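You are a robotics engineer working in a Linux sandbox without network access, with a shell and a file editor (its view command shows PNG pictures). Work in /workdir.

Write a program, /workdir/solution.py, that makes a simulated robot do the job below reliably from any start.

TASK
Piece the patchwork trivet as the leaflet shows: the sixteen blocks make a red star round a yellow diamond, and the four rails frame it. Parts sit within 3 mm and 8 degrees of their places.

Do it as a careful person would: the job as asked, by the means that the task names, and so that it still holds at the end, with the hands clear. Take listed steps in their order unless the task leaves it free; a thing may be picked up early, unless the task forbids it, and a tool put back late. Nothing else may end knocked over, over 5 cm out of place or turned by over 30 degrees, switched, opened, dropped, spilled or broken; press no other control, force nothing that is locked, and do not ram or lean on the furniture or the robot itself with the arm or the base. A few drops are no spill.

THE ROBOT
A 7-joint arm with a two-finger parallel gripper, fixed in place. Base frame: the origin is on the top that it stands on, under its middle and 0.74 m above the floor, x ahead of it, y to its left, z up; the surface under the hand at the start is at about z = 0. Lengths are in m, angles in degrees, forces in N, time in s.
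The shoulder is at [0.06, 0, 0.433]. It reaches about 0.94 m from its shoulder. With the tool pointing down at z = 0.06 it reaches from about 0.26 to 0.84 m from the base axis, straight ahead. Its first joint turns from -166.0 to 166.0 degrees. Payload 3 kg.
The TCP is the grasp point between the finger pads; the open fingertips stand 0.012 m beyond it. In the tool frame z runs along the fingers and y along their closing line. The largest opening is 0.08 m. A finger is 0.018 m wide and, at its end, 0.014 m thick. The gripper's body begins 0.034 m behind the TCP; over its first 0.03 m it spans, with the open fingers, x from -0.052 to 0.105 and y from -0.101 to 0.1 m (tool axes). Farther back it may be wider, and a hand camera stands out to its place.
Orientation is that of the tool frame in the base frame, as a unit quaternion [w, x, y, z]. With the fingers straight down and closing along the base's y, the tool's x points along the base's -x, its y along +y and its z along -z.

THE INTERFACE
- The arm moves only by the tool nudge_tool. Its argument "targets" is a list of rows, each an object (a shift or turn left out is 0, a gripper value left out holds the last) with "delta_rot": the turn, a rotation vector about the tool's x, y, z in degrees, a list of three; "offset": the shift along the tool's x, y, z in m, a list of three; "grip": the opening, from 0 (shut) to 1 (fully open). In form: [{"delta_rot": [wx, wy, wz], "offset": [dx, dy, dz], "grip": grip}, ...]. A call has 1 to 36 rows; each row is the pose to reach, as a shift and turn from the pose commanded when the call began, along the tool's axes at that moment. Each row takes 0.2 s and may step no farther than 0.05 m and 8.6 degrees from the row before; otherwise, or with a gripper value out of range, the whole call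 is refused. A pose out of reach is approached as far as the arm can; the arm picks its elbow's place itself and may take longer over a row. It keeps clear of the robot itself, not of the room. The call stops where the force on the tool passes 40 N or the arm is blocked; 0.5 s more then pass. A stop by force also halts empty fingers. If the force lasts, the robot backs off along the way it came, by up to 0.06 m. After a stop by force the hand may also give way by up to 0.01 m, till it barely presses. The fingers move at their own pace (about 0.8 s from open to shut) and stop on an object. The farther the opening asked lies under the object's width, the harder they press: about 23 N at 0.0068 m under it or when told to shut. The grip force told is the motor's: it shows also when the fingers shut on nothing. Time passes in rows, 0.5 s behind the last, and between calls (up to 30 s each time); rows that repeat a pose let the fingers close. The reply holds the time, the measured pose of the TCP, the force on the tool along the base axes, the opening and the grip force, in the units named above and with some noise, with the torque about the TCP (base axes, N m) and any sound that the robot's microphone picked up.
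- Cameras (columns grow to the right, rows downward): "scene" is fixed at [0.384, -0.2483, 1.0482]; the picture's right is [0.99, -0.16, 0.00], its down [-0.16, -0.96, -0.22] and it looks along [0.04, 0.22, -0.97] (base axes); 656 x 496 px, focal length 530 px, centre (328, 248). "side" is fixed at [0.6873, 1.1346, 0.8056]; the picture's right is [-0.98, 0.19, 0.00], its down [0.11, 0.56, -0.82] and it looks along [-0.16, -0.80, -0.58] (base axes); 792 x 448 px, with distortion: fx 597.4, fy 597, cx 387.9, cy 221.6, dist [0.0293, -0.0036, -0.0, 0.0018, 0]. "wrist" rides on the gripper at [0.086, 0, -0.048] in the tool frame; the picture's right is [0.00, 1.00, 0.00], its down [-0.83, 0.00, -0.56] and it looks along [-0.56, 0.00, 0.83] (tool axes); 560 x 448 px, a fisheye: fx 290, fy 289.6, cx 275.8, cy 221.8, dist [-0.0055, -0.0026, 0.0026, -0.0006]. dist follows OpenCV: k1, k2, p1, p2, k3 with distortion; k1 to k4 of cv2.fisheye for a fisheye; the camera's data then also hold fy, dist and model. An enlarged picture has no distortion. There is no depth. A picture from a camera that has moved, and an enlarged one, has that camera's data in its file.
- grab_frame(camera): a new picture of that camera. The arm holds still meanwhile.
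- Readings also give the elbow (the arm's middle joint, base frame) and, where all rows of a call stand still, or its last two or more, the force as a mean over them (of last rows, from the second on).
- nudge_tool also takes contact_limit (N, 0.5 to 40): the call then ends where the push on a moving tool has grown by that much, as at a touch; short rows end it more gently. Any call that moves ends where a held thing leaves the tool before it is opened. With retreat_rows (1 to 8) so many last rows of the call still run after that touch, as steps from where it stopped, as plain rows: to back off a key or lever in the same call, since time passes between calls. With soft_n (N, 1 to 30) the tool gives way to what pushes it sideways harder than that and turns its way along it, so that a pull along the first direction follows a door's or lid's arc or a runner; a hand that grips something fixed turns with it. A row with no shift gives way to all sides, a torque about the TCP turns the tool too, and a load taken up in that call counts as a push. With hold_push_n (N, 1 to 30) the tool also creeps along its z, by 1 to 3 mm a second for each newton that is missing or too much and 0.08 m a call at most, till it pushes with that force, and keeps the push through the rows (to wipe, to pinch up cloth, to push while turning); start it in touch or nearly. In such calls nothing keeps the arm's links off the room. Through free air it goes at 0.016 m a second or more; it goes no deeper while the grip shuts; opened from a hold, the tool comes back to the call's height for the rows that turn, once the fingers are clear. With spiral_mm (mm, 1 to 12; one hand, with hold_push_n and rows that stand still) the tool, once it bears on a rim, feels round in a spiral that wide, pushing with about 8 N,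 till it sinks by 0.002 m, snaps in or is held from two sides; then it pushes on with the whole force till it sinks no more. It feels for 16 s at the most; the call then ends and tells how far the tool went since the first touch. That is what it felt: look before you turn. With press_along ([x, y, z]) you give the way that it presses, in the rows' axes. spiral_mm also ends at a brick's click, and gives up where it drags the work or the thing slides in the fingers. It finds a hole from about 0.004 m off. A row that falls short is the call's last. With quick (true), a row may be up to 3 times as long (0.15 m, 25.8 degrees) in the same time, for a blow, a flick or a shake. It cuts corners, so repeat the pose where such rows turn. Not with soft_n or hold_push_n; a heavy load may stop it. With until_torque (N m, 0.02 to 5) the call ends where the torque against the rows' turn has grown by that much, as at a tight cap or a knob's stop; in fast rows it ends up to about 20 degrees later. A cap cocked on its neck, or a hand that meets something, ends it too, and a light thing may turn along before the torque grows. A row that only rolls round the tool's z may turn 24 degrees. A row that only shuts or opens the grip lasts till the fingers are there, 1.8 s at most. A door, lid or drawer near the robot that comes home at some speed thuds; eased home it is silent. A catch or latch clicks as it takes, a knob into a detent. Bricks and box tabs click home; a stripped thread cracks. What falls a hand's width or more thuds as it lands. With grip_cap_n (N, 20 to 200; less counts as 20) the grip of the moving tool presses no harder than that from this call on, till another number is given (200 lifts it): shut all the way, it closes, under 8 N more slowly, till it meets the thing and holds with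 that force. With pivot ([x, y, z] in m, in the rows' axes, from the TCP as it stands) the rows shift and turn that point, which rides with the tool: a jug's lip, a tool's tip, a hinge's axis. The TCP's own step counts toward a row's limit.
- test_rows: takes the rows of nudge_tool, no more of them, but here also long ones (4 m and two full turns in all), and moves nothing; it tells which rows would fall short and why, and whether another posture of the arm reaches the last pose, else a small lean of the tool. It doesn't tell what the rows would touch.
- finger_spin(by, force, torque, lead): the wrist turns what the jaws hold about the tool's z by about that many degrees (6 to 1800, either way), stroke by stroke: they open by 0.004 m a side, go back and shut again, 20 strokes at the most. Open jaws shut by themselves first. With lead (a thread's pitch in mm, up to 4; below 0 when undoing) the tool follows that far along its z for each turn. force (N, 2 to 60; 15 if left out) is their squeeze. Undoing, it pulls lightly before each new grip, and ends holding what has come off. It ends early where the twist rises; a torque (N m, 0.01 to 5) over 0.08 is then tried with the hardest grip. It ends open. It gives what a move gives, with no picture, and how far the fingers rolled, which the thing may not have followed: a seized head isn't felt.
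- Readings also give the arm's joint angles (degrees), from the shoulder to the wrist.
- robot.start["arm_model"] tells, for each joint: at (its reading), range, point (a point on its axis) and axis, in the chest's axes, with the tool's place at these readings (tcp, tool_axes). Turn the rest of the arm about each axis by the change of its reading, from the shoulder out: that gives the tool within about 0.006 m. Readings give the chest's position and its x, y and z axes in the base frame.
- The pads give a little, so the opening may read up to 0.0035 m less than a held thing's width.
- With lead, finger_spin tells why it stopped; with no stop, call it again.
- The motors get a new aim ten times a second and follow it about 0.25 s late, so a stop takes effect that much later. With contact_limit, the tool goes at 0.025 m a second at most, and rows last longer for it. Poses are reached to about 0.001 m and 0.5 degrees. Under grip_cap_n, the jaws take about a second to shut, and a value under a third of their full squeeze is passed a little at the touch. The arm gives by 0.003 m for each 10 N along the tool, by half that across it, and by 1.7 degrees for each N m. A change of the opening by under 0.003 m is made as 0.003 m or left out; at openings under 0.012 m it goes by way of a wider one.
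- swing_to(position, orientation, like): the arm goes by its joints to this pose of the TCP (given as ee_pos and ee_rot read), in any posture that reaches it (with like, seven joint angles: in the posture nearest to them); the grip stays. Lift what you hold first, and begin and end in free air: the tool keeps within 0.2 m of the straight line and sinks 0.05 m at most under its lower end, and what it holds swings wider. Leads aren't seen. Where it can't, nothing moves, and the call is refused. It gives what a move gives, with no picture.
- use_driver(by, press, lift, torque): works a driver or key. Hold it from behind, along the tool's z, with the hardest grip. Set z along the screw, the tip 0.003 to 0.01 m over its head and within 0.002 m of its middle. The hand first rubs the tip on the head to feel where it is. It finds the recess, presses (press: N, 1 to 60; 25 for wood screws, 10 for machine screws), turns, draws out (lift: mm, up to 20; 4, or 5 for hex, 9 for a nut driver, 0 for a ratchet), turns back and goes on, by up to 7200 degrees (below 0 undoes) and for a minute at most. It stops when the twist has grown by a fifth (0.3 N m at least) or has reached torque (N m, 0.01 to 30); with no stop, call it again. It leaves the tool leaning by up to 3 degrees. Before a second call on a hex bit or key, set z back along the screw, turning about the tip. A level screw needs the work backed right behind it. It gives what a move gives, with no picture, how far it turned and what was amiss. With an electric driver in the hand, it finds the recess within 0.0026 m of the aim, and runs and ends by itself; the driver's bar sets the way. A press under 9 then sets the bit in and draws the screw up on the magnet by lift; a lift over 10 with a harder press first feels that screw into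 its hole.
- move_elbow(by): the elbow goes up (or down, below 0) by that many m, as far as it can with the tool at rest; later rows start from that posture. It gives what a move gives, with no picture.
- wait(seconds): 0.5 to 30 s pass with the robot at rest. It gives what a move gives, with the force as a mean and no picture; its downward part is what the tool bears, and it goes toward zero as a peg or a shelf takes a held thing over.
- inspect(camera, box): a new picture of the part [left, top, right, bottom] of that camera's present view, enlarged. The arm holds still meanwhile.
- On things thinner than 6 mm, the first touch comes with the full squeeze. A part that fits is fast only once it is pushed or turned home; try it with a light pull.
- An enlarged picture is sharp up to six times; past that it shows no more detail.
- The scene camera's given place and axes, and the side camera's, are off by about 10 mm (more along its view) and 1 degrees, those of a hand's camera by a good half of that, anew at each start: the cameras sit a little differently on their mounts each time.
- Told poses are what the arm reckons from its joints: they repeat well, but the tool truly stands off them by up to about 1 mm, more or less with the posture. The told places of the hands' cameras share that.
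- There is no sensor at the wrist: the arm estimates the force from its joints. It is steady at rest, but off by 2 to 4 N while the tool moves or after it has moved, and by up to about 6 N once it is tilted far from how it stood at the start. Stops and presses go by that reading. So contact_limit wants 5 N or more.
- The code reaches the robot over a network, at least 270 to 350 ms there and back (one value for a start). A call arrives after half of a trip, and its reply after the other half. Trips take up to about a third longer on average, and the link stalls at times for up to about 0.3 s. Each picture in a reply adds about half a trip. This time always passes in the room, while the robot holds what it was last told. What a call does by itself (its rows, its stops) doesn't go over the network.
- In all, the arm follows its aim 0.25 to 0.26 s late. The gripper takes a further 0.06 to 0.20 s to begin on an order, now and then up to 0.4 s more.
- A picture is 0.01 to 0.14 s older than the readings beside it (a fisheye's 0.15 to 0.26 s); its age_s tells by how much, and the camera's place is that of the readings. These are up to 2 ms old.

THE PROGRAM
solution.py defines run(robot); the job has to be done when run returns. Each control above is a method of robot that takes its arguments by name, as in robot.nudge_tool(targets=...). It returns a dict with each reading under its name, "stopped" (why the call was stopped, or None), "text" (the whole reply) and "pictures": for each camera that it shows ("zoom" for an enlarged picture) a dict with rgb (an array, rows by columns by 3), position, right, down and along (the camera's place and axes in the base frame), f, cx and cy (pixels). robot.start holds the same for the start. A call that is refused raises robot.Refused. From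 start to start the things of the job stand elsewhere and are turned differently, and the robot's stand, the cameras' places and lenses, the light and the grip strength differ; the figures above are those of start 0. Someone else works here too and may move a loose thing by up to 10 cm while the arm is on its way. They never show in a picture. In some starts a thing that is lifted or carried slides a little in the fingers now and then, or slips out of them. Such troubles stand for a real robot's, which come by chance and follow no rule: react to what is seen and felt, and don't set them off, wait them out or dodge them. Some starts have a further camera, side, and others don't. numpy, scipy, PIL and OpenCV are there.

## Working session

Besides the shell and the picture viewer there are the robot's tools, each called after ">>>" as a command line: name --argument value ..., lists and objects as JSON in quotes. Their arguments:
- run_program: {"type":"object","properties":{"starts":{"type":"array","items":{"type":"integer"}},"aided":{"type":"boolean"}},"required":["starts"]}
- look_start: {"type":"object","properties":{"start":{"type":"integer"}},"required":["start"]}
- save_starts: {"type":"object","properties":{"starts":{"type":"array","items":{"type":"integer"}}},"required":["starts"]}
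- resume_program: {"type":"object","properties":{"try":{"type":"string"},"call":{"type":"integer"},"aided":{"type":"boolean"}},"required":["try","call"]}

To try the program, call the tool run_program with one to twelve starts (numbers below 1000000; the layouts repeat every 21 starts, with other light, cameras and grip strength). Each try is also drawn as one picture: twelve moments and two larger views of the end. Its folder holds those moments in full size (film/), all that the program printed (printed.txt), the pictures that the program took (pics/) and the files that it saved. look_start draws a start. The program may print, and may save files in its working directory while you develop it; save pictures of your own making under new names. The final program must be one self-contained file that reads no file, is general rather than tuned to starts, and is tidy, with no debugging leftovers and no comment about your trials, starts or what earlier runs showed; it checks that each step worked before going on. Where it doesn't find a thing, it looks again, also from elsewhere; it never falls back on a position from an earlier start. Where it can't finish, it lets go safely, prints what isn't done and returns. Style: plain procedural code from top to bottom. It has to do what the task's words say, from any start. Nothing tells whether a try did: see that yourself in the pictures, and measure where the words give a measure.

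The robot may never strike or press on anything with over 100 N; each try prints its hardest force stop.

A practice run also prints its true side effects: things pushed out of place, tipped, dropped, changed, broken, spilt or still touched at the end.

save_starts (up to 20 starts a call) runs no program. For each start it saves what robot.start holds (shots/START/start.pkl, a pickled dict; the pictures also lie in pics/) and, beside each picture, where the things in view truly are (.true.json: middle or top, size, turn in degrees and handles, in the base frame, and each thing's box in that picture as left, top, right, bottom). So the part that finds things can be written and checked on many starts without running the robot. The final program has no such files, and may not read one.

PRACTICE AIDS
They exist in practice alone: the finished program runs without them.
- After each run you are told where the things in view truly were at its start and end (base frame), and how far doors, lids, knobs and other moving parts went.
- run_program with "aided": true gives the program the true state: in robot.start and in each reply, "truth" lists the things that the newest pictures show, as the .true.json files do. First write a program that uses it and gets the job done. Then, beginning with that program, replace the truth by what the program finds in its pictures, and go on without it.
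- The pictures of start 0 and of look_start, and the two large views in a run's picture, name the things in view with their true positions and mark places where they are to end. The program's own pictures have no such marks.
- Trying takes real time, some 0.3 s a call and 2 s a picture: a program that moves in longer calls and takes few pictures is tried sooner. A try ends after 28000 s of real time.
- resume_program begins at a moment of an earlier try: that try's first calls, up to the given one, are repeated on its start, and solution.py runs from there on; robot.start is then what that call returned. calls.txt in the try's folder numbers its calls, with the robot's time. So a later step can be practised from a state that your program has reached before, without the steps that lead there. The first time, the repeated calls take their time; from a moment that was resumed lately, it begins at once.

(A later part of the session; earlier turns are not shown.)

```bash
cd /workdir && cat src/f_arm.py src/g_survey.py
```

```text
# ---------------------------------------------------------------- the arm's kinematics

def load_arm(start):
    model, chest = start["arm_model"], np.array(start["chest position"])
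    points, axes = np.array(model["point"]) + chest, np.array(model["axis"])
    axes /= np.linalg.norm(axes, axis=1, keepdims=True)
    twists = np.zeros((7, 4, 4))
    for twist, point, axis in zip(twists, points, axes):
        twist[:3, :3], twist[:3, 3] = np.cross(np.eye(3), axis), np.cross(point, axis)
    tool = pose(model["tcp"] + chest)
    tool[:3, :3] = Rotation.from_matrix(np.transpose(model["tool_axes"])).as_matrix()
    wrist, forearm, across = points[4], -axes[4], axes[5]
    balls = [(4, wrist + forearm * a + across * b, r) for a, b, r in (
        (0, 0, 0.056), (0, 0.075, 0.058), (0.08, 0.09, 0.046), (0.16, 0.07, 0.05), (0.24, 0.01, 0.06), (0.33, 0, 0.062))]
    balls += [(6, carry(tool, at), r) for *at, r in (
        (0, 0, -0.14, 0.047), (0, 0, -0.2, 0.047), (0, 0, -0.255, 0.047), (0.03, -0.06, -0.135, 0.034))]
    S["arm"] = {"points": points, "axes": axes, "twists": twists, "tool": tool, "balls": balls,
                "at": np.array(model["at"]), "limits": np.transpose(model["range"])}


def chain(joints):
    """For joint angles (N, 7): how each link has moved from the model's posture, and the hand's pose."""
    arm, T, links = S["arm"], np.eye(4), []
    for twist, angle in zip(arm["twists"], np.radians(joints - arm["at"]).T[..., None, None]):
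        T = T @ (np.eye(4) + np.sin(angle) * twist + (1 - np.cos(angle)) * (twist @ twist))
        links.append(T)
    return links, T @ arm["tool"]


def solve_arm(hands, joints, elbow_up=False):
    """Joint angles near the given ones that reach the poses and keep off the limits, and which of them do."""
    arm = S["arm"]
    low, high = arm["limits"] + [[8], [-8]]
    upright = np.array([0, 0, 2e-5, 0, 0, 0, 0])
    for step in range(30):
        links, reached = chain(joints)
        turn = Rotation.from_matrix(hands[:, :3, :3] @ reached[:, :3, :3].transpose(0, 2, 1)).as_rotvec()
        error = np.hstack([hands[:, :3, 3] - reached[:, :3, 3], 0.3 * turn])
        axes = np.stack([T[:, :3, :3] @ axis for T, axis in zip(links, arm["axes"])], 1)
        points = np.stack([T[:, :3, :3] @ point + T[:, :3, 3] for T, point in zip(links, arm["points"])], 1)
        slopes = np.concatenate([np.cross(axes, reached[:, None, :3, 3] - points), 0.3 * axes], 2)
        excess = np.radians(np.clip(joints, low, high) - joints)
        pull = upright * (elbow_up and step < 22)
        weight = 0.02 * (excess != 0) + pull + (2e-3 if step < 8 else 1e-4)
        wish = slopes @ error[..., None] + (0.02 * excess - pull * np.radians(joints))[..., None]
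        change = np.linalg.solve(slopes @ slopes.transpose(0, 2, 1) + weight[..., None] * np.eye(7), wish)[..., 0]
        joints = joints + np.degrees(change) / np.maximum(1, np.abs(change).max(1, keepdims=True) / 0.4)
    return joints, (np.abs(error).max(1) < 0.001) & (np.abs(excess).max(1) < 0.06)


def first_guesses(hands):
    """Postures to solve from: the plain one, with the last joint wound either way, and the wrist flipped either way."""
    angle, guesses = azimuth(hands[:, :3, 3]), []
    for aside, flip, wound in ((0, 0, 20), (0, 0, -110), (20, 145, -45), (-20, -145, -45)):
        last = wrap(angle + aside + 180 - yaw_of(hands) - flip - wound / 2 + 22) + wound / 2 - 22
        guesses.append(np.column_stack(np.broadcast_arrays(angle + aside, 30, 0, 135, flip, 20, last)))
    return np.array(guesses, float)


# ---------------------------------------------------------------- room round the hand

BODY_POINTS = np.vstack([box_points(low, high, 0.019) for low, high in HAND_BOXES])
FINGER_POINTS = np.vstack([box_points((-0.009, 0, -0.009), (0.009, 0.0145, TIP), 0.009),
                           box_points((-0.0105, 0.01, -0.034), (0.0105, 0.027, -0.017), 0.018)])


def part_points(kind, T):
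    return carry(T, box_points(*box_of(kind, T)[1:], 0.015))


def stand_distance(points):
    column = np.hypot(radius_of(points), np.maximum(points[..., 2] - SHOULDER[2], 0)) - COLUMN_RADIUS
    pedestal = np.maximum(np.linalg.norm(points[..., :2], axis=-1) - PEDESTAL_RADIUS, points[..., 2] - PLATE[0][2])
    return np.minimum.reduce([box_distance(points, np.eye(4), *np.array(PLATE)), column, pedestal])


def board_boxes(board):
    boxes = [(board, np.array([-BOARD_HALF, -BOARD_HALF, -BOARD_THICK]), np.array([BOARD_HALF, BOARD_HALF, 0]))]
    for (x, y), (radius, height, _) in free_pegs():
        r = radius + 0.001
        boxes.append((board @ pose((x, y, 0)), np.array([-r, -r, 0]), np.array([r, r, height])))
    return boxes + seated_boxes(board)


def loose_boxes(but=None):
    boxes = (box_of(part["kind"], part["at"]) for part in S["parts"] if part is not but)
    return [(T, low - 0.0015, high + 0.0015) for T, low, high in boxes]


def low_distance(points, boxes):
    """Distance from each point to the nearest of the boxes, where it is under 0.03."""
    flat = points.reshape(-1, 3)
    distance = np.full(len(flat), 0.03)
    index = np.flatnonzero(flat[:, 2] < 0.085)
    x, y = flat[index, 0], flat[index, 1]
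    for T, low, high in boxes:
        reach = np.linalg.norm(low) + 0.03
        near = index[(abs(x - T[0, 3]) < reach) & (abs(y - T[1, 3]) < reach)]
        if len(near):
            distance[near] = np.minimum(distance[near], box_distance(flat[near], T, low, high))
    return distance.reshape(points.shape[:-1])


def hand_room(hands, opening, load=None, touching=False, target=None, board=None):
    """Spare room round the hand's body with its load, and round the fingers, for each pose.

    load holds points of the carried part in the hand's frame; when touching, it may rest on low things.
    target is the loose part that the fingers go for.
    """
    boxes = board_boxes(S["board"] if board is None else board) if "board" in S else []
    others = boxes + loose_boxes(target)
    wary = 0.0 if S["calibrated"] else 0.015
    points = carry_all(hands, BODY_POINTS)
    body = np.minimum.reduce([low_distance(points, boxes + loose_boxes()) - 0.004, floor_distance(points) - 0.004,
                              tall_distance(points) - 0.007 - wary, stand_distance(points) - 0.004]).min(1)
    if load is not None:
        points = carry_all(hands, load)
        body = np.minimum(body, np.minimum(tall_distance(points) + 0.006 * touching, stand_distance(points) - 0.003).min(1))
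        if not touching:
            body = np.minimum(body, np.minimum(low_distance(points, others), floor_distance(points)).min(1) - 0.004)
    finger = FINGER_POINTS + np.reshape(opening, (-1, 1, 1)) * (0, 0.5, 0)
    points = carry_all(hands, np.concatenate([finger, finger * (1, -1, 1)], 1))
    fingers = np.minimum.reduce([low_distance(points, others), points[..., 2],
                                 tall_distance(points) + 0.003 - wary, stand_distance(points) - 0.004]).min(1)
    return body, fingers


def arm_room(joints):
    links, _ = chain(joints)
    room = np.inf
    for link, centre, radius in S["arm"]["balls"]:
        points = links[link][:, :3, :3] @ centre + links[link][:, :3, 3]
        room = np.minimum(room, np.minimum(tall_distance(points) - 0.012, stand_distance(points)) - radius)
    return room


def rate_ways(ways, opening, load=None, target=None, board=None):
    """How awkward each way is (inf if it cannot be done), and the joint angles at its start.

    A way is a few hand poses joined by straight moves, from free air down to the work.
    """
    ways = np.asarray(ways)
    count = len(ways)
    opening = np.broadcast_to(opening, count)
    load = None if load is None else np.broadcast_to(load, (count, *load.shape[-2:]))
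    body, fingers, alive = np.full(count, np.inf), np.full(count, np.inf), np.arange(count)
    cost, start = np.full(count, np.inf), np.zeros((count, 7))
    for k in reversed(range(ways.shape[1])):
        room = hand_room(ways[alive, k], opening[alive], None if load is None else load[alive], k > 0, target, board)
        body[alive], fingers[alive] = np.minimum(body[alive], room[0]), np.minimum(fingers[alive], room[1])
        alive = alive[(body[alive] > 0) & (fingers[alive] > 0)]
        if not len(alive):
            return cost, start
    guesses = first_guesses(ways[alive, -1])
    tiled = np.tile(ways[alive], (len(guesses), 1, 1, 1))
    joints, good = solve_arm(tiled[:, -1], guesses.reshape(-1, 7), elbow_up=True)
    room = arm_room(joints)
    for k in reversed(range(ways.shape[1] - 1)):
        before = joints
        joints, reached = solve_arm(tiled[:, k], joints)
        good &= reached & (np.abs(joints - before).max(1) < 30)
        room = np.minimum(room, arm_room(joints))
    margin = np.abs(joints[:, None] - S["arm"]["limits"]).min((1, 2))
    posture = np.abs(joints[:, 2]) / 25 + np.abs(joints[:, 4]) / 100 + np.clip(1 - margin / 20, 0, 1) + np.clip(1 - room / 0.02, 0, 1)
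    posture = np.where(good & (room > 0), posture, np.inf).reshape(len(guesses), -1)
    start[alive] = joints.reshape(len(guesses), -1, 7)[posture.argmin(0), np.arange(len(alive))]
    cost[alive] = posture.min(0) + np.clip(1 - body[alive] / 0.015, 0, 1) + np.clip(1 - fingers[alive] / 0.005, 0, 1)
    return cost, start


# ---------------------------------------------------------------- moving

def note(reply):
    """Keep a reply's readings, in the frame that the hand camera's places are told in. Returns why it stopped."""
    w, x, y, z = reply["ee_rot"]
    hand = pose(reply["ee_pos"] + S["shift"])
    hand[:3, :3] = Rotation.from_quat([x, y, z, w]).as_matrix()
    S.update(hand=hand, joints=np.array(reply["joint angles"]), opening=reply["grip_width"])
    return reply["stopped"]


def rows_through(goals, step):
    rows, last = [], np.eye(4)
    for goal in inverse(S["hand"]) @ goals:
        leg = inverse(last) @ goal
        count = int(max(np.linalg.norm(leg[:3, 3]) / step, np.linalg.norm(rotation_of(leg)) / 6)) + 1
        for share in np.arange(1, count + 1) / count:
            T = last @ pose(leg[:3, 3] * share, rotation_of(leg) * share)
            rows.append({"offset": T[:3, 3].tolist(), "delta_rot": rotation_of(T).tolist()})
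        last = goal
    return rows


def move(*goals, step=0.02, **options):
    """Straight moves through the goals. Returns why the arm stopped short, if it did."""
    rows = rows_through(goals, step)
    stopped = note(S["robot"].nudge_tool(targets=rows[:36], **options))
    return move(goals[-1], step=step, **options) if len(rows) > 36 and not stopped else stopped


def feel(goal, force=7, step=0.0022):
    """A slow straight move that ends at a touch."""
    return move(goal, step=step, contact_limit=force)


def set_grip(opening):
    return note(S["robot"].nudge_tool(targets=[{"grip": float(np.clip(opening / FULL_OPEN, 0, 1))}]))


def held_points():
    return part_points(S["held"]["kind"], S["held"]["at"]) if S["held"] else None


def room_along(postures):
    """Least spare room while the joints go straight from each posture to the next."""
    steps = [np.linspace(a, b, int((np.abs(b - a) * (1, 1, 1, 1, 0.5, 0.5, 0.25)).max()) + 2) for a, b in zip(postures, postures[1:])]
    joints = np.vstack(steps)
    body, fingers = hand_room(chain(joints)[1], S["opening"], held_points())
    return min(body.min(), fingers.min() - 0.004, arm_room(joints).min())


def route(start, end, rise, middle, timing):
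    """Postures from start to end on which the hand keeps its height.

    It may rise on the way, keep to a middle radius, and turn early or late (timing under or over 1).
    """
    a, b = chain(np.array([start, end]))[1][:, :3, 3]
    radii = radius_of(np.array([a, b]))
    legs = int(max(np.ptp(radii) / 0.15, abs(end[0] - start[0]) / 50, np.abs(end - start)[2:6].max() / 60)) + 1
    shares = np.linspace(0, 1, max(legs, 3 if middle or timing != 1 else 1) + 1)
    shares = shares if rise else shares[1:-1]
    if not len(shares):
        return [start, end]
    joints = start + (end - start) * shares[:, None]
    joints[:, 6] = start[6] + (end[6] - start[6]) * shares ** timing
    hands = chain(joints)[1]
    for hand, share in zip(hands, shares):
        radius = middle if middle and 0 < share < 1 else radii[0] + share * (radii[1] - radii[0])
        hand[:3, 3] = polar(radius, azimuth(hand[:3, 3]), a[2] + share * (b[2] - a[2]) + rise)
    return [start, *solve_arm(hands, joints)[0], end]


def swing(hand, posture):
    x, y, z, w = Rotation.from_matrix(hand[:3, :3]).as_quat().tolist()
    stopped = note(S["robot"].swing_to(position=(hand[:3, 3] - S["shift"]).tolist(), orientation=[w, x, y, z], like=posture.tolist()))
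    if stopped:
        raise RuntimeError(stopped)


def travel(goal, joints):
    """Go through free air to the goal in the given posture, as low as there is room for and the arm allows."""
    rises = (0, 0.025, 0.06, 0.12, 0.2, 0.3)
    for lowest in range(4):
        start = S["joints"]
        wanted = min(room_along([start, start]) - 0.002, room_along([joints, joints]) - 0.002, 0.006)
        routes = (route(start, joints, rise, middle, timing) for rise in rises[lowest:]
                  for middle in (None, 0.42, 0.32)[lowest % 2:] for timing in (1, 4, 0.25))
        postures = next((r for r in routes if room_along(r) > wanted), None)
        if postures is None:
            break
        try:
            for posture, hand in zip(postures[1:], [*chain(np.array(postures))[1][1:-1], goal]):
                swing(hand, posture)
            return
        except S["robot"].Refused:
            continue
    raise RuntimeError("no free route")


def look(point=None, half=None):
    """A picture from the hand camera: all of it, or enlarged to what lies within half of the point."""
    if point is None:
        picture = S["robot"].grab_frame(camera="wrist")["pictures"]["wrist"]
    else:
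        lens = dict(S["lens"], told=S["hand"] @ camera_on_hand())
        rows, columns = lens["rgb"].shape[:2]
        centre = np.clip(project(lens, np.array(point)), 20, (columns - 20, rows - 20))
        span = max(47, lens["focal"][0] * np.arctan2(half, np.linalg.norm(camera_of(lens)[:3, 3] - point)))
        box = np.clip([centre - span, centre + span], 0, (columns, rows)).astype(int).ravel().tolist()
        picture = S["robot"].inspect(camera="wrist", box=box)["pictures"]["zoom"]
    view = make_view(picture, S["opening"])
    S["shift"] = S["shift"] + 0.15 * (view["hand"][:3, 3] - S["hand"][:3, 3])
    S["hand"] = view["hand"]
    return view


def viewing_pose(point, yaw, lean, distance):
    """The hand pose whose camera looks straight at the point."""
    hand = hand_pose((0, 0, 0), yaw, lean)
    return pose(point - carry(hand @ camera_on_hand(), (0, 0, distance))) @ hand


def go_to_best(hands, costs):
    """Travel to the handiest of the poses that the arm can get to. Returns whether it did."""
    awkward, joints = rate_ways(np.array(hands)[:, None], S["opening"], held_points())
    total = awkward + costs + np.abs(joints - S["joints"]).max(1) / 200
    for index in np.argsort(total)[:4]:
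        if np.isfinite(total[index]):
            try:
                travel(hands[index], joints[index])
                return True
            except RuntimeError:
                continue
    return False


# ---------------------------------------------------------------- getting to know the table

SWEEP_RADIUS, SWEEP_HEIGHT = 0.47, 0.36


def sweep_to(angle):
    """Go to a high pose at this azimuth, the camera looking almost straight down."""
    hand = hand_pose(polar(SWEEP_RADIUS, angle, SWEEP_HEIGHT), angle + 270, 25)
    if not go_to_best([hand], 0):
        raise RuntimeError("cannot get above the table")


def find_board_roughly():
    """Find the board in the scene camera's picture or else from above; the arm ends high up."""
    move(raised(S["hand"], max(0.0, SWEEP_HEIGHT - S["hand"][2, 3])), step=0.04)
    view = make_view(S["robot"].grab_frame(camera="scene")["pictures"]["scene"], 0)
    view["usable"] = np.ones(view["rgb"].shape[:2], np.uint8)
    board, score = spot_board(view, (0.4, 0.05), 0.4, range(0, 90, 6))
    for angle in (10, 50, -30, 90, -70):
        if score > 0.65:
            return board
        sweep_to(angle)
        board, score = spot_board(look(), S["hand"][:2, 3], 0.3, range(0, 90, 6))
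    raise RuntimeError("the board is nowhere to be seen")


def sweep(middle):
    """Overlapping views from above, along an arc across the board's azimuth."""
    angles = middle + np.arange(-70, 61, 10)
    views = []
    for angle in angles if azimuth(S["hand"][:3, 3]) < middle else angles[::-1]:
        sweep_to(angle)
        views.append(look())
    return views


def best_board(views, near):
    """The board's pose from the one of the views that is closest to it."""
    view = min(views, key=lambda v: np.linalg.norm(v["told"][:2, 3] - near[:2, 3]))
    board, _ = spot_board(view, near[:2, 3], 0.1, range(0, 90, 3))
    return levelled(fit_board(view, board, (0.008, 0.004, 0.003), (0.01, 0.01, 0.01, 1, 1, 4))[0], S["level"])


def tip_height(hand):
    """Height of the fingertips' lowest edge."""
    return carry(hand, [(-0.009, 0, TIP), (0.009, 0, TIP)])[:, 2].min()


def touch_down(lowest, force=7):
    """Feel straight down, the fingertips going no lower than given. The height at which they touch, or None."""
    touched = feel(raised(S["hand"], lowest - tip_height(S["hand"])), force)
    return tip_height(S["hand"]) if touched else None


def calibrate():
    """Measure how the camera sits on the hand, from views of the board and a touch on it."""
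    centre, views, boards = S["board"][:3, 3].copy(), [], []
    for turn, aside, distance in ((270, 0.06, 0.2), (350, 0, 0.24), (270, -0.07, 0.28), (180, 0.07, 0.24), (100, 0, 0.24), (180, -0.06, 0.18)):
        choices = [(change, farther) for change in (0, -15, 15, -30) for farther in (0, 0.05, 0.1, 0.18)]
        hands = [viewing_pose(centre, azimuth(centre) + turn + change, 0, distance + farther) @ pose((0, aside, 0)) for change, farther in choices]
        if go_to_best(hands, np.array([abs(change) / 20 + farther * 10 for change, farther in choices])):
            view = look(centre, 0.14)
            board, _ = spot_board(view, centre, 0.03, yaw_of(S["board"]) + np.arange(-4, 5, 2))
            board, share, _ = fit_board(view, board, (0.006, 0.003, 0.002, 0.0015), (0.01, 0.01, 0.01, 2, 2, 3))
            if share > 0.55:
                views.append(view)
                boards.append(board)
    if len(views) < 3:
        raise RuntimeError("too few clear views of the board")
    mount, S["board"], _ = solve_mount(views, boards)
    centre = S["board"][:3, 3]
    set_grip(0)
    if go_to_best([hand_pose(centre + (0, 0, 0.05), yaw_of(S["board"]) + turn) for turn in range(0, 360, 90)], 0):
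        feel(raised(S["hand"], -0.028), step=0.005)
        height = touch_down(S["level"] - 0.008)
        move(raised(S["hand"], 0.06))
        if height is not None and abs(height - S["level"]) < 0.005:
            S["level"] = height
            mount, S["board"], _ = solve_mount(views, boards)
    S.update(mount=mount, calibrated=True)


def begin(robot):
    start = robot.start
    lens = make_view(start["pictures"]["wrist"], start["grip_width"])
    S.clear()
    S.update(robot=robot, lens=lens, shift=lens["hand"][:3, 3] - start["ee_pos"], mount=np.eye(4), calibrated=False,
             level=BOARD_THICK, seats=seats(), parts=[], held=None, shunned=[])
    load_arm(start)
    note(start)


def face_leaflet():
    """Turn the board's frame so that its top is the side on which the leaflet stands."""
    frames = [S["board"] @ spin(turn) for turn in range(0, 360, 90)]
    beyond = [(x, 0.27, 0.12) for x in (-0.06, 0, 0.06)]
    S["board"] = S["home"] = min(frames, key=lambda T: tall_distance(carry(T, beyond)).mean())


def list_parts(views):
    S["parts"] = agreed_parts([part for view in views for part in find_parts(view, view["told"][:3, 3], 0.5)])


def survey():
    """Map the table, calibrate the camera and list the loose parts."""
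    board = find_board_roughly()
    views = sweep(azimuth(board[:3, 3]))
    S["board"] = best_board(views, board)
    build_map(views)
    calibrate()
    for view in views:
        view.pop("usable", None)
    build_map(views)
    face_leaflet()
    list_parts(views)


# ---------------------------------------------------------------- looking again

def view_from_above(point, distance, half, unlike=None):
    """A picture of what lies round the point, from the handiest side (another than the yaw unlike), or None."""
    choices = [(yaw, lean, farther) for yaw in range(0, 360, 30) for lean in (0, 20) for farther in (0, 0.08)]
    hands = np.array([viewing_pose(point, yaw, lean, distance + farther) for yaw, lean, farther in choices])
    costs = np.array([(20 - lean) / 60 + farther * 10 for _, lean, farther in choices])
    costs += [0 if in_sight(carry(hand, CAMERA_AT), point) else 5 for hand in hands]
    if unlike is not None:
        costs += 3 * (abs(wrap(yaw_of(hands) - unlike)) < 60)
    return look(point, half) if go_to_best(hands, costs) else None


def held_boxes(view):
    return [box_of(S["held"]["kind"], view["hand"] @ S["held"]["at"])] if S["held"] else []


def board_is_there(view):
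    """Check the board's pose against a picture, and take up small changes."""
    board, share, _ = fit_board(view, S["board"], (0.003, 0.0015), (0.0006, 0.0006, 0.0002, 0.05, 0.05, 0.25), held_boxes(view))
    if share < 0.55 or apart(board, S["board"]) > 0.002:
        return False
    S["board"] = levelled(board, S["level"])
    return True


def find_board_again():
    """Look for the board from above until two pictures in a row agree on it."""
    yaw, sure = None, False
    for attempt in range(6):
        view = view_from_above(S["board"][:3, 3], 0.22 if sure else 0.28, 0.16 if sure else 0.26, yaw)
        if view is None:
            break
        yaw = yaw_of(view["hand"])
        if sure and board_is_there(view):
            return
        board, score = spot_board(view, S["board"][:3, 3], 0.13, yaw_of(S["board"]) + np.arange(-36, 37, 3))
        board, share, _ = fit_board(view, board, (0.007, 0.004, 0.002, 0.0015), (0.006, 0.006, 0.0003, 0.1, 0.1, 3), held_boxes(view))
        sure = score > 0.4 and share > 0.55
        if sure:
            S["board"] = levelled(board, S["level"])
    raise RuntimeError("the board is lost")


def count_loose(*kinds):
    return sum(part["kind"] in kinds for part in S["parts"])


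def search_near(point, *kinds):
    """Look round a point, from up to three sides, until a part of these kinds or an upside-down block turns up."""
    point, yaw = np.array([point[0], point[1], S["level"]]), None
    before = count_loose(*kinds, "blank")
    for distance in (0.26, 0.22, 0.28):
        view = view_from_above(point, distance, 0.24 if "rail" in kinds else 0.17, yaw)
        if view is not None:
            yaw = yaw_of(view["hand"])
            remember(find_parts(view, point, 0.2))
        if count_loose(*kinds, "blank") > before:
            return


def search_everywhere(kind):
    """Sweep the table anew, then look more closely at the board and round the robot's stand."""
    find_board_again()
    centre = S["board"][:3, 3]
    list_parts(sweep(azimuth(centre)))
    for point in [centre] + [polar(0.24, azimuth(centre) + angle, 0) for angle in (-55, -20, -85, 30)]:
        if not count_loose(kind, "blank"):
            search_near(point, kind)
```

```bash
cd /workdir && cat src/h_job.py
```

```text
# ---------------------------------------------------------------- picking

def grasp(turn, along, lean, depth):
    """A hand pose in a part's frame: the fingertips' lowest edge is depth under its top and along from its middle."""
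    hand = hand_pose((0, 0, 0), 0, lean)
    edge = carry(hand, (-0.009 * np.clip(lean / 30, -1, 1), 0, TIP))
    return spin(turn) @ pose((along - edge[0], 0, -depth - tip_height(hand))) @ hand


def fine_grasps(kind):
    """Shallow grasps, from which a part can be let down beside its neighbours: poses and costs, by turn and variant."""
    if kind == "rail":
        turns, shifts, depth = (0, 180), (0, -0.02, 0.02, -0.04, 0.04, -0.06, 0.06), 0.007
    else:
        turns, shifts, depth = (0, 90, 180, 270), (0, -0.009, 0.009), 0.0055
    variants = [(along, lean) for along in shifts for lean in (0, -12, 12, 25, 40)]
    hands = [[grasp(turn, along, lean, depth + abs(lean) * 4e-5) for along, lean in variants] for turn in turns]
    return np.array(hands), np.array([[abs(along) / max(shifts) + abs(lean) / 8 for along, lean in variants]] * len(turns))


def coarse_grasps(kind):
    """Grasps at any lean, and for blocks at any turn, to bring a part out of an awkward place."""
    turns, shifts = ((0, 180), np.arange(-0.08, 0.09, 0.02)) if kind == "rail" else (range(0, 360, 15), (0, -0.007, 0.007, -0.014, 0.014))
    choices = [(turn, along, lean, depth) for turn in turns for along in shifts for lean in (0, -12, 15, 30, 40, 50, 57)
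               for depth in (0.009, 0.006) if turn % 90 == 0 or abs(along) < 0.01]
    costs = [1.5 * (turn % 45 > 0) + 1.0 * (turn % 90 > 0) + 0.6 * abs(along) / max(shifts) + abs(lean) / 60 + 0.5 * (depth < 0.008)
             for turn, along, lean, depth in choices]
    return np.array([grasp(*choice) for choice in choices]), np.array(costs)


def turning_grasps():
    """Grasps by a block's near end with the hand leaning far over, from which it can be stood on an edge."""
    return np.array([grasp(turn, -0.01, 50, 0.009) for turn in range(0, 360, 90)]), np.zeros(4)


def grip_widths(kind, hands):
    """How wide a part is along the closing line, for hand poses in its frame."""
    return 2 * np.abs(hands[:, :2, 1]) @ half_size(kind)[:2]


def plan_pick(part, grasps, costs):
    """The best way to take the part with one of the grasps, or None."""
    kind, at = part["kind"], part["at"]
    if tilt_of(at) < 2.5:
        at = levelled(at, at[2, 3])
    grasps, costs = grasps[np.isfinite(costs)], costs[np.isfinite(costs)]
    hands, widths = at @ grasps, grip_widths(kind, grasps)
    load = carry_all(inverse(grasps), part_points(kind, np.eye(4)))
    outward = pose(np.array(polar(0.06, azimuth(at[:3, 3]), 0.038)) - (SHOULDER[0], 0, 0))
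    hovers = ((0, raised(hands, 0.055)), (0.4, outward @ hands), (0.5, raised(hands, 0.025) @ pose((0, 0, -0.05))))
    for shunned in S["shunned"]:
        costs = costs + 2.5 * ((np.abs(hands - shunned)[:, :3, 3].max(1) < 0.012) & (np.abs(hands - shunned)[:, :3, :3].max((1, 2)) < 0.15))
    best = None
    for (hover_cost, hover), (gap_cost, gap) in itertools.product(hovers, ((0, 0.012), (0.6, 0.006))):
        worth = np.flatnonzero(costs + hover_cost + gap_cost < (best["cost"] if best else np.inf))
        if not len(worth):
            continue
        ways = np.stack([hover, raised(hands, 0.022), hands], 1)[worth]
        awkward, joints = rate_ways(ways, widths[worth] + gap, load[worth], part)
        total = awkward + costs[worth] + hover_cost + gap_cost + np.abs(joints - S["joints"]).max(1) / 300
        k = total.argmin()
        if total[k] < (best["cost"] if best else np.inf):
            best = {"cost": total[k], "way": ways[k], "joints": joints[k], "at": at, "width": widths[worth[k]], "gap": gap}
    return best


def nearly_at(hand):
    step = inverse(S["hand"]) @ hand
    return np.linalg.norm(step[:3, 3]) < 0.025 and np.linalg.norm(rotation_of(step)) < 22


def in_reach(way):
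    return "would fall short" not in S["robot"].test_rows(targets=rows_through(way, 0.02))


def look_at_part(part):
    """Measure the part and its neighbours from close by. Returns whether it is where it was thought to be."""
    kind, point = part["kind"], part["at"][:3, 3]
    view = look(point, 0.13 if kind == "rail" else 0.075)
    sightings = find_parts(view, point, 0.09)
    own = [seen for seen in sightings if seen["kind"] == kind and apart(seen["at"], part["at"]) < 0.018]
    own = own[0] if own else measure_part(view, kind, part["at"])
    remember(sightings)
    if own:
        part.update(own)
    return bool(own)


def look_again_for(part):
    forget(part)
    search_near(part["at"][:3, 3], part["kind"])


def holding():
    return S["opening"] > 0.012


def hover_over(part, grasps, costs):
    """Bring the shut fingers above the part and measure it from there. Returns the plan for taking it, or None."""
    if S["opening"] > 0.003:
        set_grip(0)
    looked = False
    for attempt in range(5):
        plan = plan_pick(part, grasps, costs)
        if plan is None:
            return None
        if looked and nearly_at(plan["way"][0]):
            if in_reach(plan["way"]):
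                return plan
            S["shunned"].append(plan["way"][-1])
            continue
        S["shunned"].append(plan["way"][-1])
        if not nearly_at(plan["way"][0]):
            travel(plan["way"][0], plan["joints"])
        looked = look_at_part(part)
        if not looked:
            look_again_for(part)
            return None
        S["shunned"].pop()
    return None


def close_on(part, plan):
    """Feel for the part's top, as a picture tells its height too roughly, then grip it. Returns whether that worked."""
    hover, low, hand = plan["way"]
    in_hand = inverse(hand) @ plan["at"]
    depth = -tip_height(inverse(in_hand))
    if move(hover, low, raised(hand, depth + 0.006)) or not feel(raised(hand, depth - 0.007)):
        return False
    part["at"] = along_sight(plan["at"], part["eye"], tip_height(inverse(plan["at"]) @ S["hand"]))
    hand = part["at"] @ inverse(in_hand)
    move(raised(hand, depth + 0.004))
    set_grip(plan["width"] + plan["gap"])
    if feel(hand, step=0.003) and S["hand"][2, 3] > hand[2, 3] + 0.0015:
        return False
    if set_grip(0) or not 2 * half_size(part["kind"])[1] - 0.004 < S["opening"] < plan["width"] + 0.003:
        set_grip(plan["width"] + plan["gap"])
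        return False
    in_hand[[0, 2], 3] = (inverse(S["hand"]) @ part["at"])[[0, 2], 3]
    S["held"] = {"kind": part["kind"], "at": in_hand}
    forget(part)
    return True


def pick(part, grasps, costs):
    """Take the part with the best of the grasps. Returns whether the hand now holds it."""
    plan = hover_over(part, grasps, costs)
    if plan is None:
        return False
    hover, low, hand = plan["way"]
    taken = close_on(part, plan)
    stopped = move(raised(S["hand"], low[2, 3] - S["hand"][2, 3]), hover, step=0.012)
    if stopped or taken and not holding():
        raise RuntimeError(stopped or "the part slipped out")
    if not taken:
        S["shunned"].append(hand)
        look_again_for(part)
    return taken


def held_as_taken():
    """Check in a picture that the part has not slid in the fingers; if it has, find out roughly how it hangs."""
    kind, in_hand = S["held"]["kind"], S["held"]["at"]
    view = look(carry(S["hand"], (0.05 if kind == "rail" else 0.01, 0, 0.008)), 0.05)

    def fit(guess, spread):
        x, y, z, roll, pitch, yaw = spread
        spread = spread if abs(guess[1, 1]) > 0.7 else (y, x, z, pitch, roll, yaw)
        T, share, _ = fit_part(view, kind, view["hand"] @ guess, (0.003, 0.002, 0.001), spread)
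        return share, inverse(view["hand"]) @ T

    share, seen = fit(in_hand, (0.003, 0.0004, 1e-6, 1e-3, 3, 0.8))
    shift = part_points(kind, seen) - part_points(kind, in_hand)
    if share > 0.6 and np.linalg.norm(shift, axis=1).max() < 0.003:
        in_hand[:2, 3] += 0.5 * (seen - in_hand)[:2, 3]
        return True
    slips = itertools.product((0, -0.006, 0.006), (0, 0.004), (0, -12, 12, -24, 24, -38, 38))
    guesses = [pose((x, 0, z + 0.01), (0, pitch, 0)) @ pose((0, 0, -0.01)) @ in_hand for x, z, pitch in slips]
    share, seen = max((fit(guess, (0.003, 0.0004, 0.002, 0.8, 5, 0.8)) for guess in guesses), key=lambda result: result[0])
    if share > 0.6:
        S["held"]["at"] = seen
    return False


# ---------------------------------------------------------------- setting a part aside, to take it anew

def flat_height(points):
    """For each set of points: the height of the mapped surface under them if it is all flat and low, else nan."""
    heights = S["heights"][map_cell(points)]
    least, low, middle, high, most = np.percentile(heights, (0, 10, 50, 90, 100), axis=-1)
    return np.where((least > -0.015) & (most < 0.016) & (high - low < 0.005), middle, np.nan)


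def free_places(kind):
    """Poses on the table with room all round for a part, the handiest first, and their costs."""
    hx, hy, _ = half_size(kind)
    ticks = np.arange(-0.45, 0.46, 0.025)
    spots = np.stack(np.meshgrid(ticks, ticks, [0]), -1).reshape(-1, 3) + S["board"][:3, 3]
    spots = spots[(radius_of(spots) > 0.31) & (radius_of(spots) < 0.68)]
    places = np.array([pose(spot, (0, 0, turn)) for spot in spots for turn in range(0, 360, 30)])
    around = carry_all(places, box_points((-hx - 0.024, -hy - 0.024, 0), (hx + 0.024, hy + 0.024, 0), 0.012))
    room = np.minimum(low_distance(around, board_boxes(S["board"]) + loose_boxes()), tall_distance(around) - 0.05).min(1)
    places[:, 2, 3] = flat_height(around)
    costs = 4 * abs(radius_of(places[:, :3, 3]) - 0.45)
    costs += sum(weight * np.linalg.norm(places[:, :2, 3] - T[:2, 3], axis=1) for weight, T in ((3, S["board"]), (2, S["hand"])))
    free = np.flatnonzero(np.isfinite(places[:, 2, 3]) & (room > 0.004))
    free = free[np.argsort(costs[free])[:500]]
    return places[free], costs[free]


def lower_till_touch():
    """Lower the held part until it rests on something."""
    lowest = carry(S["hand"], held_points())[:, 2].min()
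    touched = feel(raised(S["hand"], min(0.0, 0.014 - lowest)), step=0.005) or feel(raised(S["hand"], -0.035))
    if not touched or not holding():
        raise RuntimeError("the part could not be set down")


def lower_at_free_place(pitches, then=()):
    """Rest the held part on a free place, pitched by the first of the angles that leaves the hand room.

    There must also be room for the hand to lean by each of the angles in then.
    """
    places, costs = free_places(S["held"]["kind"])
    for pitch in pitches if len(places) else ():
        hands = places @ inverse(S["held"]["at"]) @ pose(turn=(0, -pitch, 0))
        points = carry_all(hands, held_points())
        hands[:, :3, 3] += places[:, :3, 3] - np.column_stack([points[..., :2].mean(1), points[..., 2].min(1)])
        ways = np.stack([raised(hands, 0.055), raised(hands, 0.02), hands] + [hands @ pose(turn=(0, lean, 0)) for lean in then], 1)
        awkward, joints = rate_ways(ways, S["opening"], held_points())
        best = (awkward + costs + np.abs(joints - S["joints"]).max(1) / 200).argmin()
        if np.isfinite(awkward[best]):
            travel(ways[best, 0], joints[best])
            lower_till_touch()
            return
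    raise RuntimeError("there is no room to set the part down")


def release():
    """Open the fingers a little. Returns where the part was."""
    at = S["hand"] @ S["held"]["at"]
    set_grip(S["opening"] + 0.012)
    S["held"] = None
    return at


def set_aside(pitches=(0, 10, -10, 20, -20, 30, -30, 40, -40, 50, -50)):
    """Put the held part down where there is room on all sides, and see how it lies."""
    kind = S["held"]["kind"]
    lower_at_free_place(pitches)
    at = release()
    move(raised(S["hand"], 0.055))
    if abs(pitches[0]) > 90:
        search_near(at[:3, 3], "red", "blue", "cream")
    else:
        top = part_points(kind, at)[:, 2].min() + half_size(kind)[2]
        S["parts"].append({"kind": kind, "at": levelled(at, top), "doubt": 1.0})


def turn_over():
    """Stand the held, upside-down block on an edge, grip it anew leaning the other way, and lay it down face up."""
    lower_at_free_place((88, 84, 80), then=(25, 50, 70))
    at = release()
    middle = carry(at, (0, 0, -BLOCK_THICK / 2))
    stopped = move(hand_pose(middle + (0, 0, 0.014), yaw_of(S["hand"]), 35), step=0.005, contact_limit=12) or set_grip(0)
    if stopped or not holding():
        raise RuntimeError("the block did not stay on its edge")
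    S["held"] = {"kind": "blank", "at": inverse(S["hand"]) @ at}
    move(raised(S["hand"], 0.045), step=0.012)
    set_aside((170, 160, 150, 140, 130))


def move_out(part):
    """Take the part in any way that works and set it down in the open, face up if possible. Returns whether there was a way."""
    if part["kind"] == "blank" and plan_pick(part, *turning_grasps()):
        if pick(part, *turning_grasps()):
            turn_over()
        return True
    grasps, costs = coarse_grasps(part["kind"])
    if not plan_pick(part, grasps, costs):
        return False
    if pick(part, grasps, costs):
        set_aside()
    return True
```

```bash
cd /workdir && cat src/i_seat.py dev/shim.py dev/sum.sh
```

```text
# ---------------------------------------------------------------- room at a seat

def seating_ways(seat, board, grasps):
    """For hand poses in the part's frame: the ways down to where the fingertips just clear the neighbours' tops."""
    ways = []
    for hand in board @ seat["at"] @ grasps:
        depth = board[2, 3] + seat["at"][2, 3] - tip_height(hand)
        ways.append([raised(hand, height) for height in (0.036, 0.019, depth + 0.0008)])
    return np.array(ways)


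def rate_seating(seat, board, grasps):
    load = carry_all(inverse(grasps), part_points(seat["kind"], np.eye(4)))
    return rate_ways(seating_ways(seat, board, grasps), grip_widths(seat["kind"], grasps) + 0.006, load, board=board)


def seating_costs(seat, board):
    """The fine grasps, each with what it costs to seat the part with it."""
    grasps, costs = fine_grasps(seat["kind"])
    costs = costs + rate_seating(seat, board, grasps.reshape(-1, 4, 4))[0].reshape(costs.shape)
    if len(like_turns(seat["kind"])) > 1:
        costs[:] = costs.min(0)
    return grasps.reshape(-1, 4, 4), costs.ravel()


def slide_board(shift):
    """Press on the board's middle with the shut fingers and draw it along the table."""
    inner = [seat["at"][:3, 3] for seat in S["seats"] if seat["filled"] and seat["kind"] == "blue"]
    point = carry(S["board"], np.mean(inner, axis=0) if inner else (0, 0, 0))
    set_grip(0)
    hands = np.array([hand_pose(point + (0, 0, TIP + 0.001), yaw_of(S["board"]) + turn) for turn in range(0, 360, 90)])
    awkward, joints = rate_ways(np.stack([raised(hands, 0.045), hands, raised(pose(shift) @ hands, 0.02)], 1), 0)
    best = awkward.argmin()
    if not np.isfinite(awkward[best]):
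        raise RuntimeError("the board cannot be slid")
    travel(raised(hands[best], 0.045), joints[best])
    feel(raised(hands[best], 0.006), step=0.005)
    if touch_down(point[2] - 0.005) is not None:
        rows = rows_through([pose(shift) @ S["hand"]], 0.004)
        note(S["robot"].nudge_tool(targets=[{"offset": [0, 0, 0]}] * 6 + rows + rows[-1:] * 4, hold_push_n=20))
        S["board"] = pose(shift) @ S["board"]
    move(raised(S["hand"], 0.05))
    find_board_again()


def make_room(seat, cost_now):
    """Slide the board a little if that gives the hand room at the seat; it stays within 45 mm of where it stood."""
    rim = box_points((-BOARD_HALF, -BOARD_HALF, 0), (BOARD_HALF, BOARD_HALF, 0), 0.01)
    best = cost_now - 1, None
    for length, angle in itertools.product((0.02, 0.032, 0.043), range(0, 360, 30)):
        shift = carry(S["home"] @ spin(angle), (length, 0, 0)) - S["board"][:3, 3]
        board = pose(shift) @ S["board"]
        points = carry(board, rim)
        if min(low_distance(points, loose_boxes()).min(), tall_distance(points).min() + 0.003, stand_distance(points).min()) < 0.002:
            continue
        new = np.abs(carry(inverse(S["home"]), points)[:, :2]).max(1) > BOARD_HALF + 0.012
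        in_the_way = (S["heights"][map_cell(points[new])] > 0.006).sum()
        cost = seating_costs(seat, board)[1].min() + 15 * np.linalg.norm(shift) + min(in_the_way / 8, 3)
        best = min(best, (cost, shift), key=lambda option: option[0])
    if best[1] is not None:
        slide_board(best[1])


# ---------------------------------------------------------------- choosing a part

def easiest(parts, grasps, costs, limit):
    """The part that is easiest to take, if any costs less than the limit."""
    best = None
    for part in parts:
        plan = plan_pick(part, grasps, costs)
        if plan and plan["cost"] < limit:
            best, limit = part, plan["cost"] - 0.3
        if limit < 1:
            break
    return best


def clear_the_way():
    """Move a part that lies on the board, or one by the robot's stand that the growing trivet would wall in."""
    for part in sorted(S["parts"], key=lambda part: radius_of(part["at"][:3, 3])):
        cramped = radius_of(part["at"][:3, 3]) < 0.2 and part.get("tries", 0) < 2
        if cramped:
            part["tries"] = part.get("tries", 0) + 1
            grasps, costs = fine_grasps(part["kind"])
            cramped = not easiest([part], grasps.reshape(-1, 4, 4), costs.ravel(), 3)
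        if (cramped or over_board(part["kind"], part["at"])) and move_out(part):
            return True
    return False


def fetch(seat):
    """Take a part for the seat. One that cannot be taken suitably is first moved to where it can."""
    kind = seat["kind"]
    grasps, costs = seating_costs(seat, S["board"])
    if costs.min() > 3 and seat.setdefault("slides", 0) < 2:
        seat["slides"] += 1
        make_room(seat, costs.min())
        grasps, costs = seating_costs(seat, S["board"])
    if not np.isfinite(costs.min()):
        raise RuntimeError("the hand has no room at the seat")
    if not count_loose(kind, "blank"):
        search_everywhere(kind)
    parts = sorted((part for part in S["parts"] if part["kind"] == kind), key=lambda part: apart(part["at"], S["board"]))
    costs = np.where(costs < costs.min() + 2.6, costs - costs.min(), np.inf)
    part = easiest(parts, grasps, costs, 5)
    if part:
        pick(part, grasps, costs)
        return
    parts += [part for part in S["parts"] if part["kind"] == "blank"]
    crowd = [other for other in S["parts"] if any(0 < apart(other["at"], part["at"]) < 0.08 for part in parts)]
    if not any(move_out(part) for part in parts + crowd):
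        for part in parts:
            forget(part)
        raise RuntimeError("no such part can be reached" if parts else "no such part is to be seen")


# ---------------------------------------------------------------- seating a part

def plan_seating(seat):
    """The best way to seat the part as it is held, and the joint angles at its start; None if there is none."""
    grasps = np.array([spin(turn) @ inverse(S["held"]["at"]) for turn in like_turns(seat["kind"])])
    awkward, joints = rate_seating(seat, S["board"], grasps)
    best = (awkward + np.abs(joints - S["joints"]).max(1) / 300).argmin()
    return (seating_ways(seat, S["board"], grasps)[best], joints[best]) if np.isfinite(awkward[best]) else None


def settle_at(hand):
    """Move to the pose and correct what is left over."""
    for attempt in range(4):
        stopped = move(hand)
        if stopped:
            raise RuntimeError(stopped)
        if apart(S["hand"], hand) < 0.0005 and abs(wrap(yaw_of(S["hand"]) - yaw_of(hand))) < 0.3:
            return


def lower_onto_seat(seat):
    """Carry the part over its seat, measure both from there and let it down. Returns whether it got there."""
    looked, misses = False, 0
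    for attempt in range(10):
        plan = plan_seating(seat)
        if plan is None:
            return False
        (hover, low, deepest), joints = plan
        if not nearly_at(hover):
            travel(hover, joints)
            looked = False
        if not looked:
            if not held_as_taken():
                return False
            looked = board_is_there(look())
            if not looked:
                find_board_again()
            continue
        settle_at(low)
        stopped = feel(raised(S["hand"], deepest[2, 3] - S["hand"][2, 3]), 8, 0.003)
        if not holding() or not stopped or S["hand"][2, 3] < deepest[2, 3] + 0.001:
            return True
        move(hover)
        looked, misses = False, misses + 1
        if misses == 2:
            break
    return False


def press_home(seat):
    """Press on the part with the shut fingers; the height of the touch tells whether it is seated.

    One that has caught on its peg or on a neighbour is rubbed round until it drops.
    """
    top = S["level"] + seat["at"][2, 3]
    set_grip(0)
    feel(raised(S["hand"], top + 0.005 - tip_height(S["hand"])), step=0.005)
    height = touch_down(top - 0.004, 9)
    if height is not None and top + 0.0015 < height < top + 0.009:
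        note(S["robot"].nudge_tool(targets=[{"offset": [0, 0, 0]}] * 5, hold_push_n=10, spiral_mm=5,
                                   press_along=(-S["hand"][2, :3]).tolist()))
        move(raised(S["hand"], 0.005))
        height = touch_down(top - 0.004, 9)
    move(raised(S["hand"], 0.05))
    return height is not None and abs(height - top) < 0.0015


def let_go(seat):
    """Let the part drop home. Returns whether it sits there."""
    kind = seat["kind"]
    set_grip(2 * half_size(kind)[1] + 0.007)
    S["held"] = None
    move(raised(S["hand"], 0.018))
    if not press_home(seat):
        return False
    if kind == "rail":
        at = S["board"] @ seat["at"]
        T, share, _ = fit_part(look(at[:3, 3], 0.13), kind, at, (0.004, 0.002, 0.0015), (0.002, 0.002, 0.002, 0.5, 3, 1))
        return share > 0.4 and tilt_of(T) < 2.5
    return True


def recover():
    """After trouble: get the hand up, and look for a part that it has lost."""
    note(S["robot"].wait(seconds=0.5))
    lost = S["held"] if not holding() else None
    if lost:
        S["held"] = None
    where = S["hand"][:3, 3].copy()
    if room_along([S["joints"], S["joints"]]) < 0 or where[2] < 0.06:
        move(raised(S["hand"], 0.03))
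    if lost:
        search_near(where, lost["kind"])


def try_to_fill(seat):
    """One step towards filling the seat. Returns whether its part now sits there."""
    if S["held"]:
        held_as_taken()
        set_aside()
    if clear_the_way():
        return False
    fetch(seat)
    if not S["held"]:
        return False
    if not lower_onto_seat(seat):
        set_aside()
        return False
    if let_go(seat):
        return True
    find_board_again()
    search_near((S["board"] @ seat["at"])[:3, 3], seat["kind"])
    return False


def fill(seat):
    """Bring a part to the seat, trying again after whatever goes wrong."""
    troubles, recovered = 0, True
    for attempt in range(24):
        try:
            if not recovered:
                recovered = True
                recover()
            seat["filled"] = try_to_fill(seat)
        except (RuntimeError, S["robot"].Refused) as trouble:
            print(f"Trouble with a {seat['kind']} part: {trouble}")
            troubles, recovered = troubles + 1, False
        if seat["filled"] or troubles > 5:
            break
    S["shunned"].clear()


# ---------------------------------------------------------------- the job

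def shows_part(view, seat):
    at = S["board"] @ seat["at"]
    if seat["kind"] == "rail":
        colour = colour_at(view, at, np.array([(x, 0, 0) for x in np.linspace(-0.06, 0.06, 9)]))
        return colour is not None and ratio(colour, 0, 1) > 0.03
    kind, seen = name_block(view, at)
    return kind == seat["kind"] and np.allclose(seen, at)


def check_trivet():
    """Look the trivet over, and feel where the pictures leave a doubt. A seat that fails counts as empty again."""
    doubtful, yaw = [seat for seat in S["seats"] if seat["filled"]], None
    for attempt in range(3):
        view = view_from_above(S["board"][:3, 3], 0.24, 0.16, yaw)
        if view is None or not board_is_there(view):
            find_board_again()
            continue
        doubtful, yaw = [seat for seat in doubtful if not shows_part(view, seat)], yaw_of(view["hand"])
        if not doubtful:
            return
    for seat in doubtful:
        above = carry(S["board"] @ seat["at"], (0, 0, 0.04))
        if go_to_best([hand_pose(above, yaw_of(S["board"]) + turn) for turn in range(0, 360, 90)], 0):
            seat["filled"] = press_home(seat)


def piece_trivet():
    survey()
    for attempt in range(3):
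        for seat in S["seats"]:
            blocks_missing = any(not other["filled"] and other["kind"] != "rail" for other in S["seats"])
            if not seat["filled"] and not (seat["kind"] == "rail" and blocks_missing):
                fill(seat)
        if S["held"] and holding():
            set_aside()
        check_trivet()
        if all(seat["filled"] for seat in S["seats"]):
            return


def withdraw():
    """Put down whatever is still held, and take the hand up."""
    if S["held"] and holding():
        feel(raised(S["hand"], 0.003 - tip_height(S["hand"])), step=0.004)
        release()
    move(raised(S["hand"], max(0.0, 0.14 - S["hand"][2, 3])))


def run(robot):
    begin(robot)
    try:
        piece_trivet()
    except (RuntimeError, robot.Refused) as trouble:
        print(f"Giving up: {trouble}")
    withdraw()
    missing = [f"{number} ({seat['kind']})" for number, seat in enumerate(S["seats"], 1) if not seat["filled"]]
    print("Not done: no part at seats " + ", ".join(missing) if missing else "The trivet is pieced.")


# ---- development shim
import pickle as _pk, time as _tm, traceback as _tb
np.set_printoptions(precision=1, suppress=True, linewidth=170)
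_OUT = open('out.txt', 'w'); _LOG = []; _T0 = _tm.time()
def say(*a): print('%4.0f|%5.0f' % (_tm.time() - _T0, S.get('clock', 0)), *a, file=_OUT, flush=True)
def _p(T): return '(%.1f %.1f %.1f y%.1f t%.1f)' % (*(T[:3, 3] * 1000), yaw_of(T), tilt_of(T))
_note, _look, _travel = note, look, travel
def note(reply):
    r = _note(reply); S['clock'] = reply['clock']; S['force'] = reply['ft_force']
    if r and 'by as much as was asked' not in r: say('STOPPED', r[:200], _p(S['hand']), reply['ft_force'])
    if reply.get('sound'): say('SOUND', reply['sound'])
    return r
def _state():
    import copy
    return copy.deepcopy({k: S[k] for k in ('mount', 'level', 'seats', 'parts', 'held', 'board', 'calibrated', 'joints', 'hand', 'opening', 'shift') if k in S})
def look(*a):
    v = _look(*a); v['n'] = len(_LOG)
    _LOG.append(None)
    with open('views.pkl', 'ab') as f:
        _pk.dump(dict(view={k: (cv2.imencode('.png', x)[1] if k == 'rgb' else x) for k, x in v.items()}, args=a, state=_state(), by=_tb.extract_stack()[-2].name), f)
    return v
def travel(goal, joints):
    t = _tm.time()
    try: _travel(goal, joints)
    except Exception as e:
        say('travel failed', e, _p(goal), joints.round()); raise
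    if np.abs(S['joints'] - joints).max() > 15: say('posture differs', joints.round(), S['joints'].round())
def _wrap(name, before=None, after=None):
    f = globals()[name]
    def g(*a, **k):
        if before: say(name, before(*a, **k))
        try: r = f(*a, **k)
        except Exception as e:
            say(name, 'raised', repr(e)[:300]); raise
        if after: say(name, '->', after(r, *a, **k))
        return r
    globals()[name] = g
def _g(T): return '(%.1f %.1f %.1f r%s)' % (*(T[:3, 3] * 1000), rotation_of(pose(turn=(180, 0, 0)) @ T).round(1))
def _parts(): return ' '.join(p['kind'][:2] + '(%.0f %.0f %.0f)' % tuple(p['at'][:3, 3] * 1000) for p in S['parts'])
def _dump(name):
    import copy
    _pk.dump({k: v for k, v in S.items() if k != 'robot'}, open(name, 'wb'))
_wrap('survey', None, lambda r: (_dump('S.pkl'), _p(S['board']), '%.4f' % S['level'], len(S['parts']), _parts())[1:])
_wrap('fill', lambda s: ('=========', [x is s for x in S['seats']].index(True), s['kind']))
_wrap('pick', lambda p, *a: (p['kind'], _p(p['at'])), lambda r, *a: (r, round(S['opening'], 4), _p(S['hand']), S['held'] and _g(S['held']['at'])))
_wrap('look_at_part', None, lambda r, p: (r, 'v%d' % (len(_LOG) - 1), _p(p['at']), '%.2f' % p['doubt']))
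_wrap('held_as_taken', lambda: _g(S['held']['at']), lambda r: (bool(r), 'v%d' % (len(_LOG) - 1), _g(S['held']['at'])))
_wrap('close_on', None, lambda r, p, plan: (r, _p(p['at'])))
_wrap('turn_over', lambda: '')
_wrap('move_out', lambda p: (p['kind'], _p(p['at'])))
_wrap('board_is_there', None, lambda r, v: (r, 'v%d' % v['n'], _p(S['board'])))
_wrap('lower_onto_seat', None, lambda r, s: (r, _p(S['hand']), S['held'] and _p(inverse(S['board'] @ s['at']) @ S['hand'] @ S['held']['at'])))
_wrap('touch_down', None, lambda r, *a: r and round(r * 1000, 1))
_wrap('let_go', None, lambda r, s: (r, 'v%d' % (len(_LOG) - 1)) if not r or s['kind']=='rail' else r)
_wrap('swing')
_wrap('check_trivet', None, lambda r: ('v%d' % (len(_LOG) - 1), [int(s['filled']) for s in S['seats']]))
_wrap('set_aside', lambda *a: _p(S['hand']), lambda r, *a: (_p(S['hand']), S['parts'][-1]['kind'], _p(S['parts'][-1]['at'])))
_wrap('make_room', lambda s, c: c, lambda r, *a: _p(S['board']))
_wrap('slide_board', lambda s: s * 1000)
_wrap('search_near', lambda p, *k: (k, np.array(p) * 1000), lambda r, p, *a: ('v%d' % (len(_LOG) - 1), [q['kind'] + _p(q['at']) for q in S['parts'] if apart(q['at'], pose(p)) < .13 and 'eye' in q][::-1][:3]))
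_wrap('search_everywhere', lambda k: k, lambda r, *a: _parts())
_wrap('find_board_again', lambda: '', lambda r: _p(S['board']))
_wrap('recover', lambda: _p(S['hand']))
_wrap('fetch')
_run = run
def run(robot):
    try: _run(robot)
    except Exception:
        say(_tb.format_exc()); raise
    finally:
        _dump('Send.pkl')
    say('END')
#!/bin/bash
# unusual events of a run
for d in /workdir/runs/$1*; do echo "## $d: $(grep -c '=====' $d/out.txt) fills, $(tail -1 $d/out.txt)"; 
awk '/=====/{h=$0; next} /raised|STOPPED|SOUND|False|search_|set_aside|make_room|slide|recover|find_board|failed|differs|Traceback|File|Error|check_trivet/{if(h!=""){print h; h=""} print}' $d/out.txt | cut -c1-${2:-170} | head -${3:-60}; done
```

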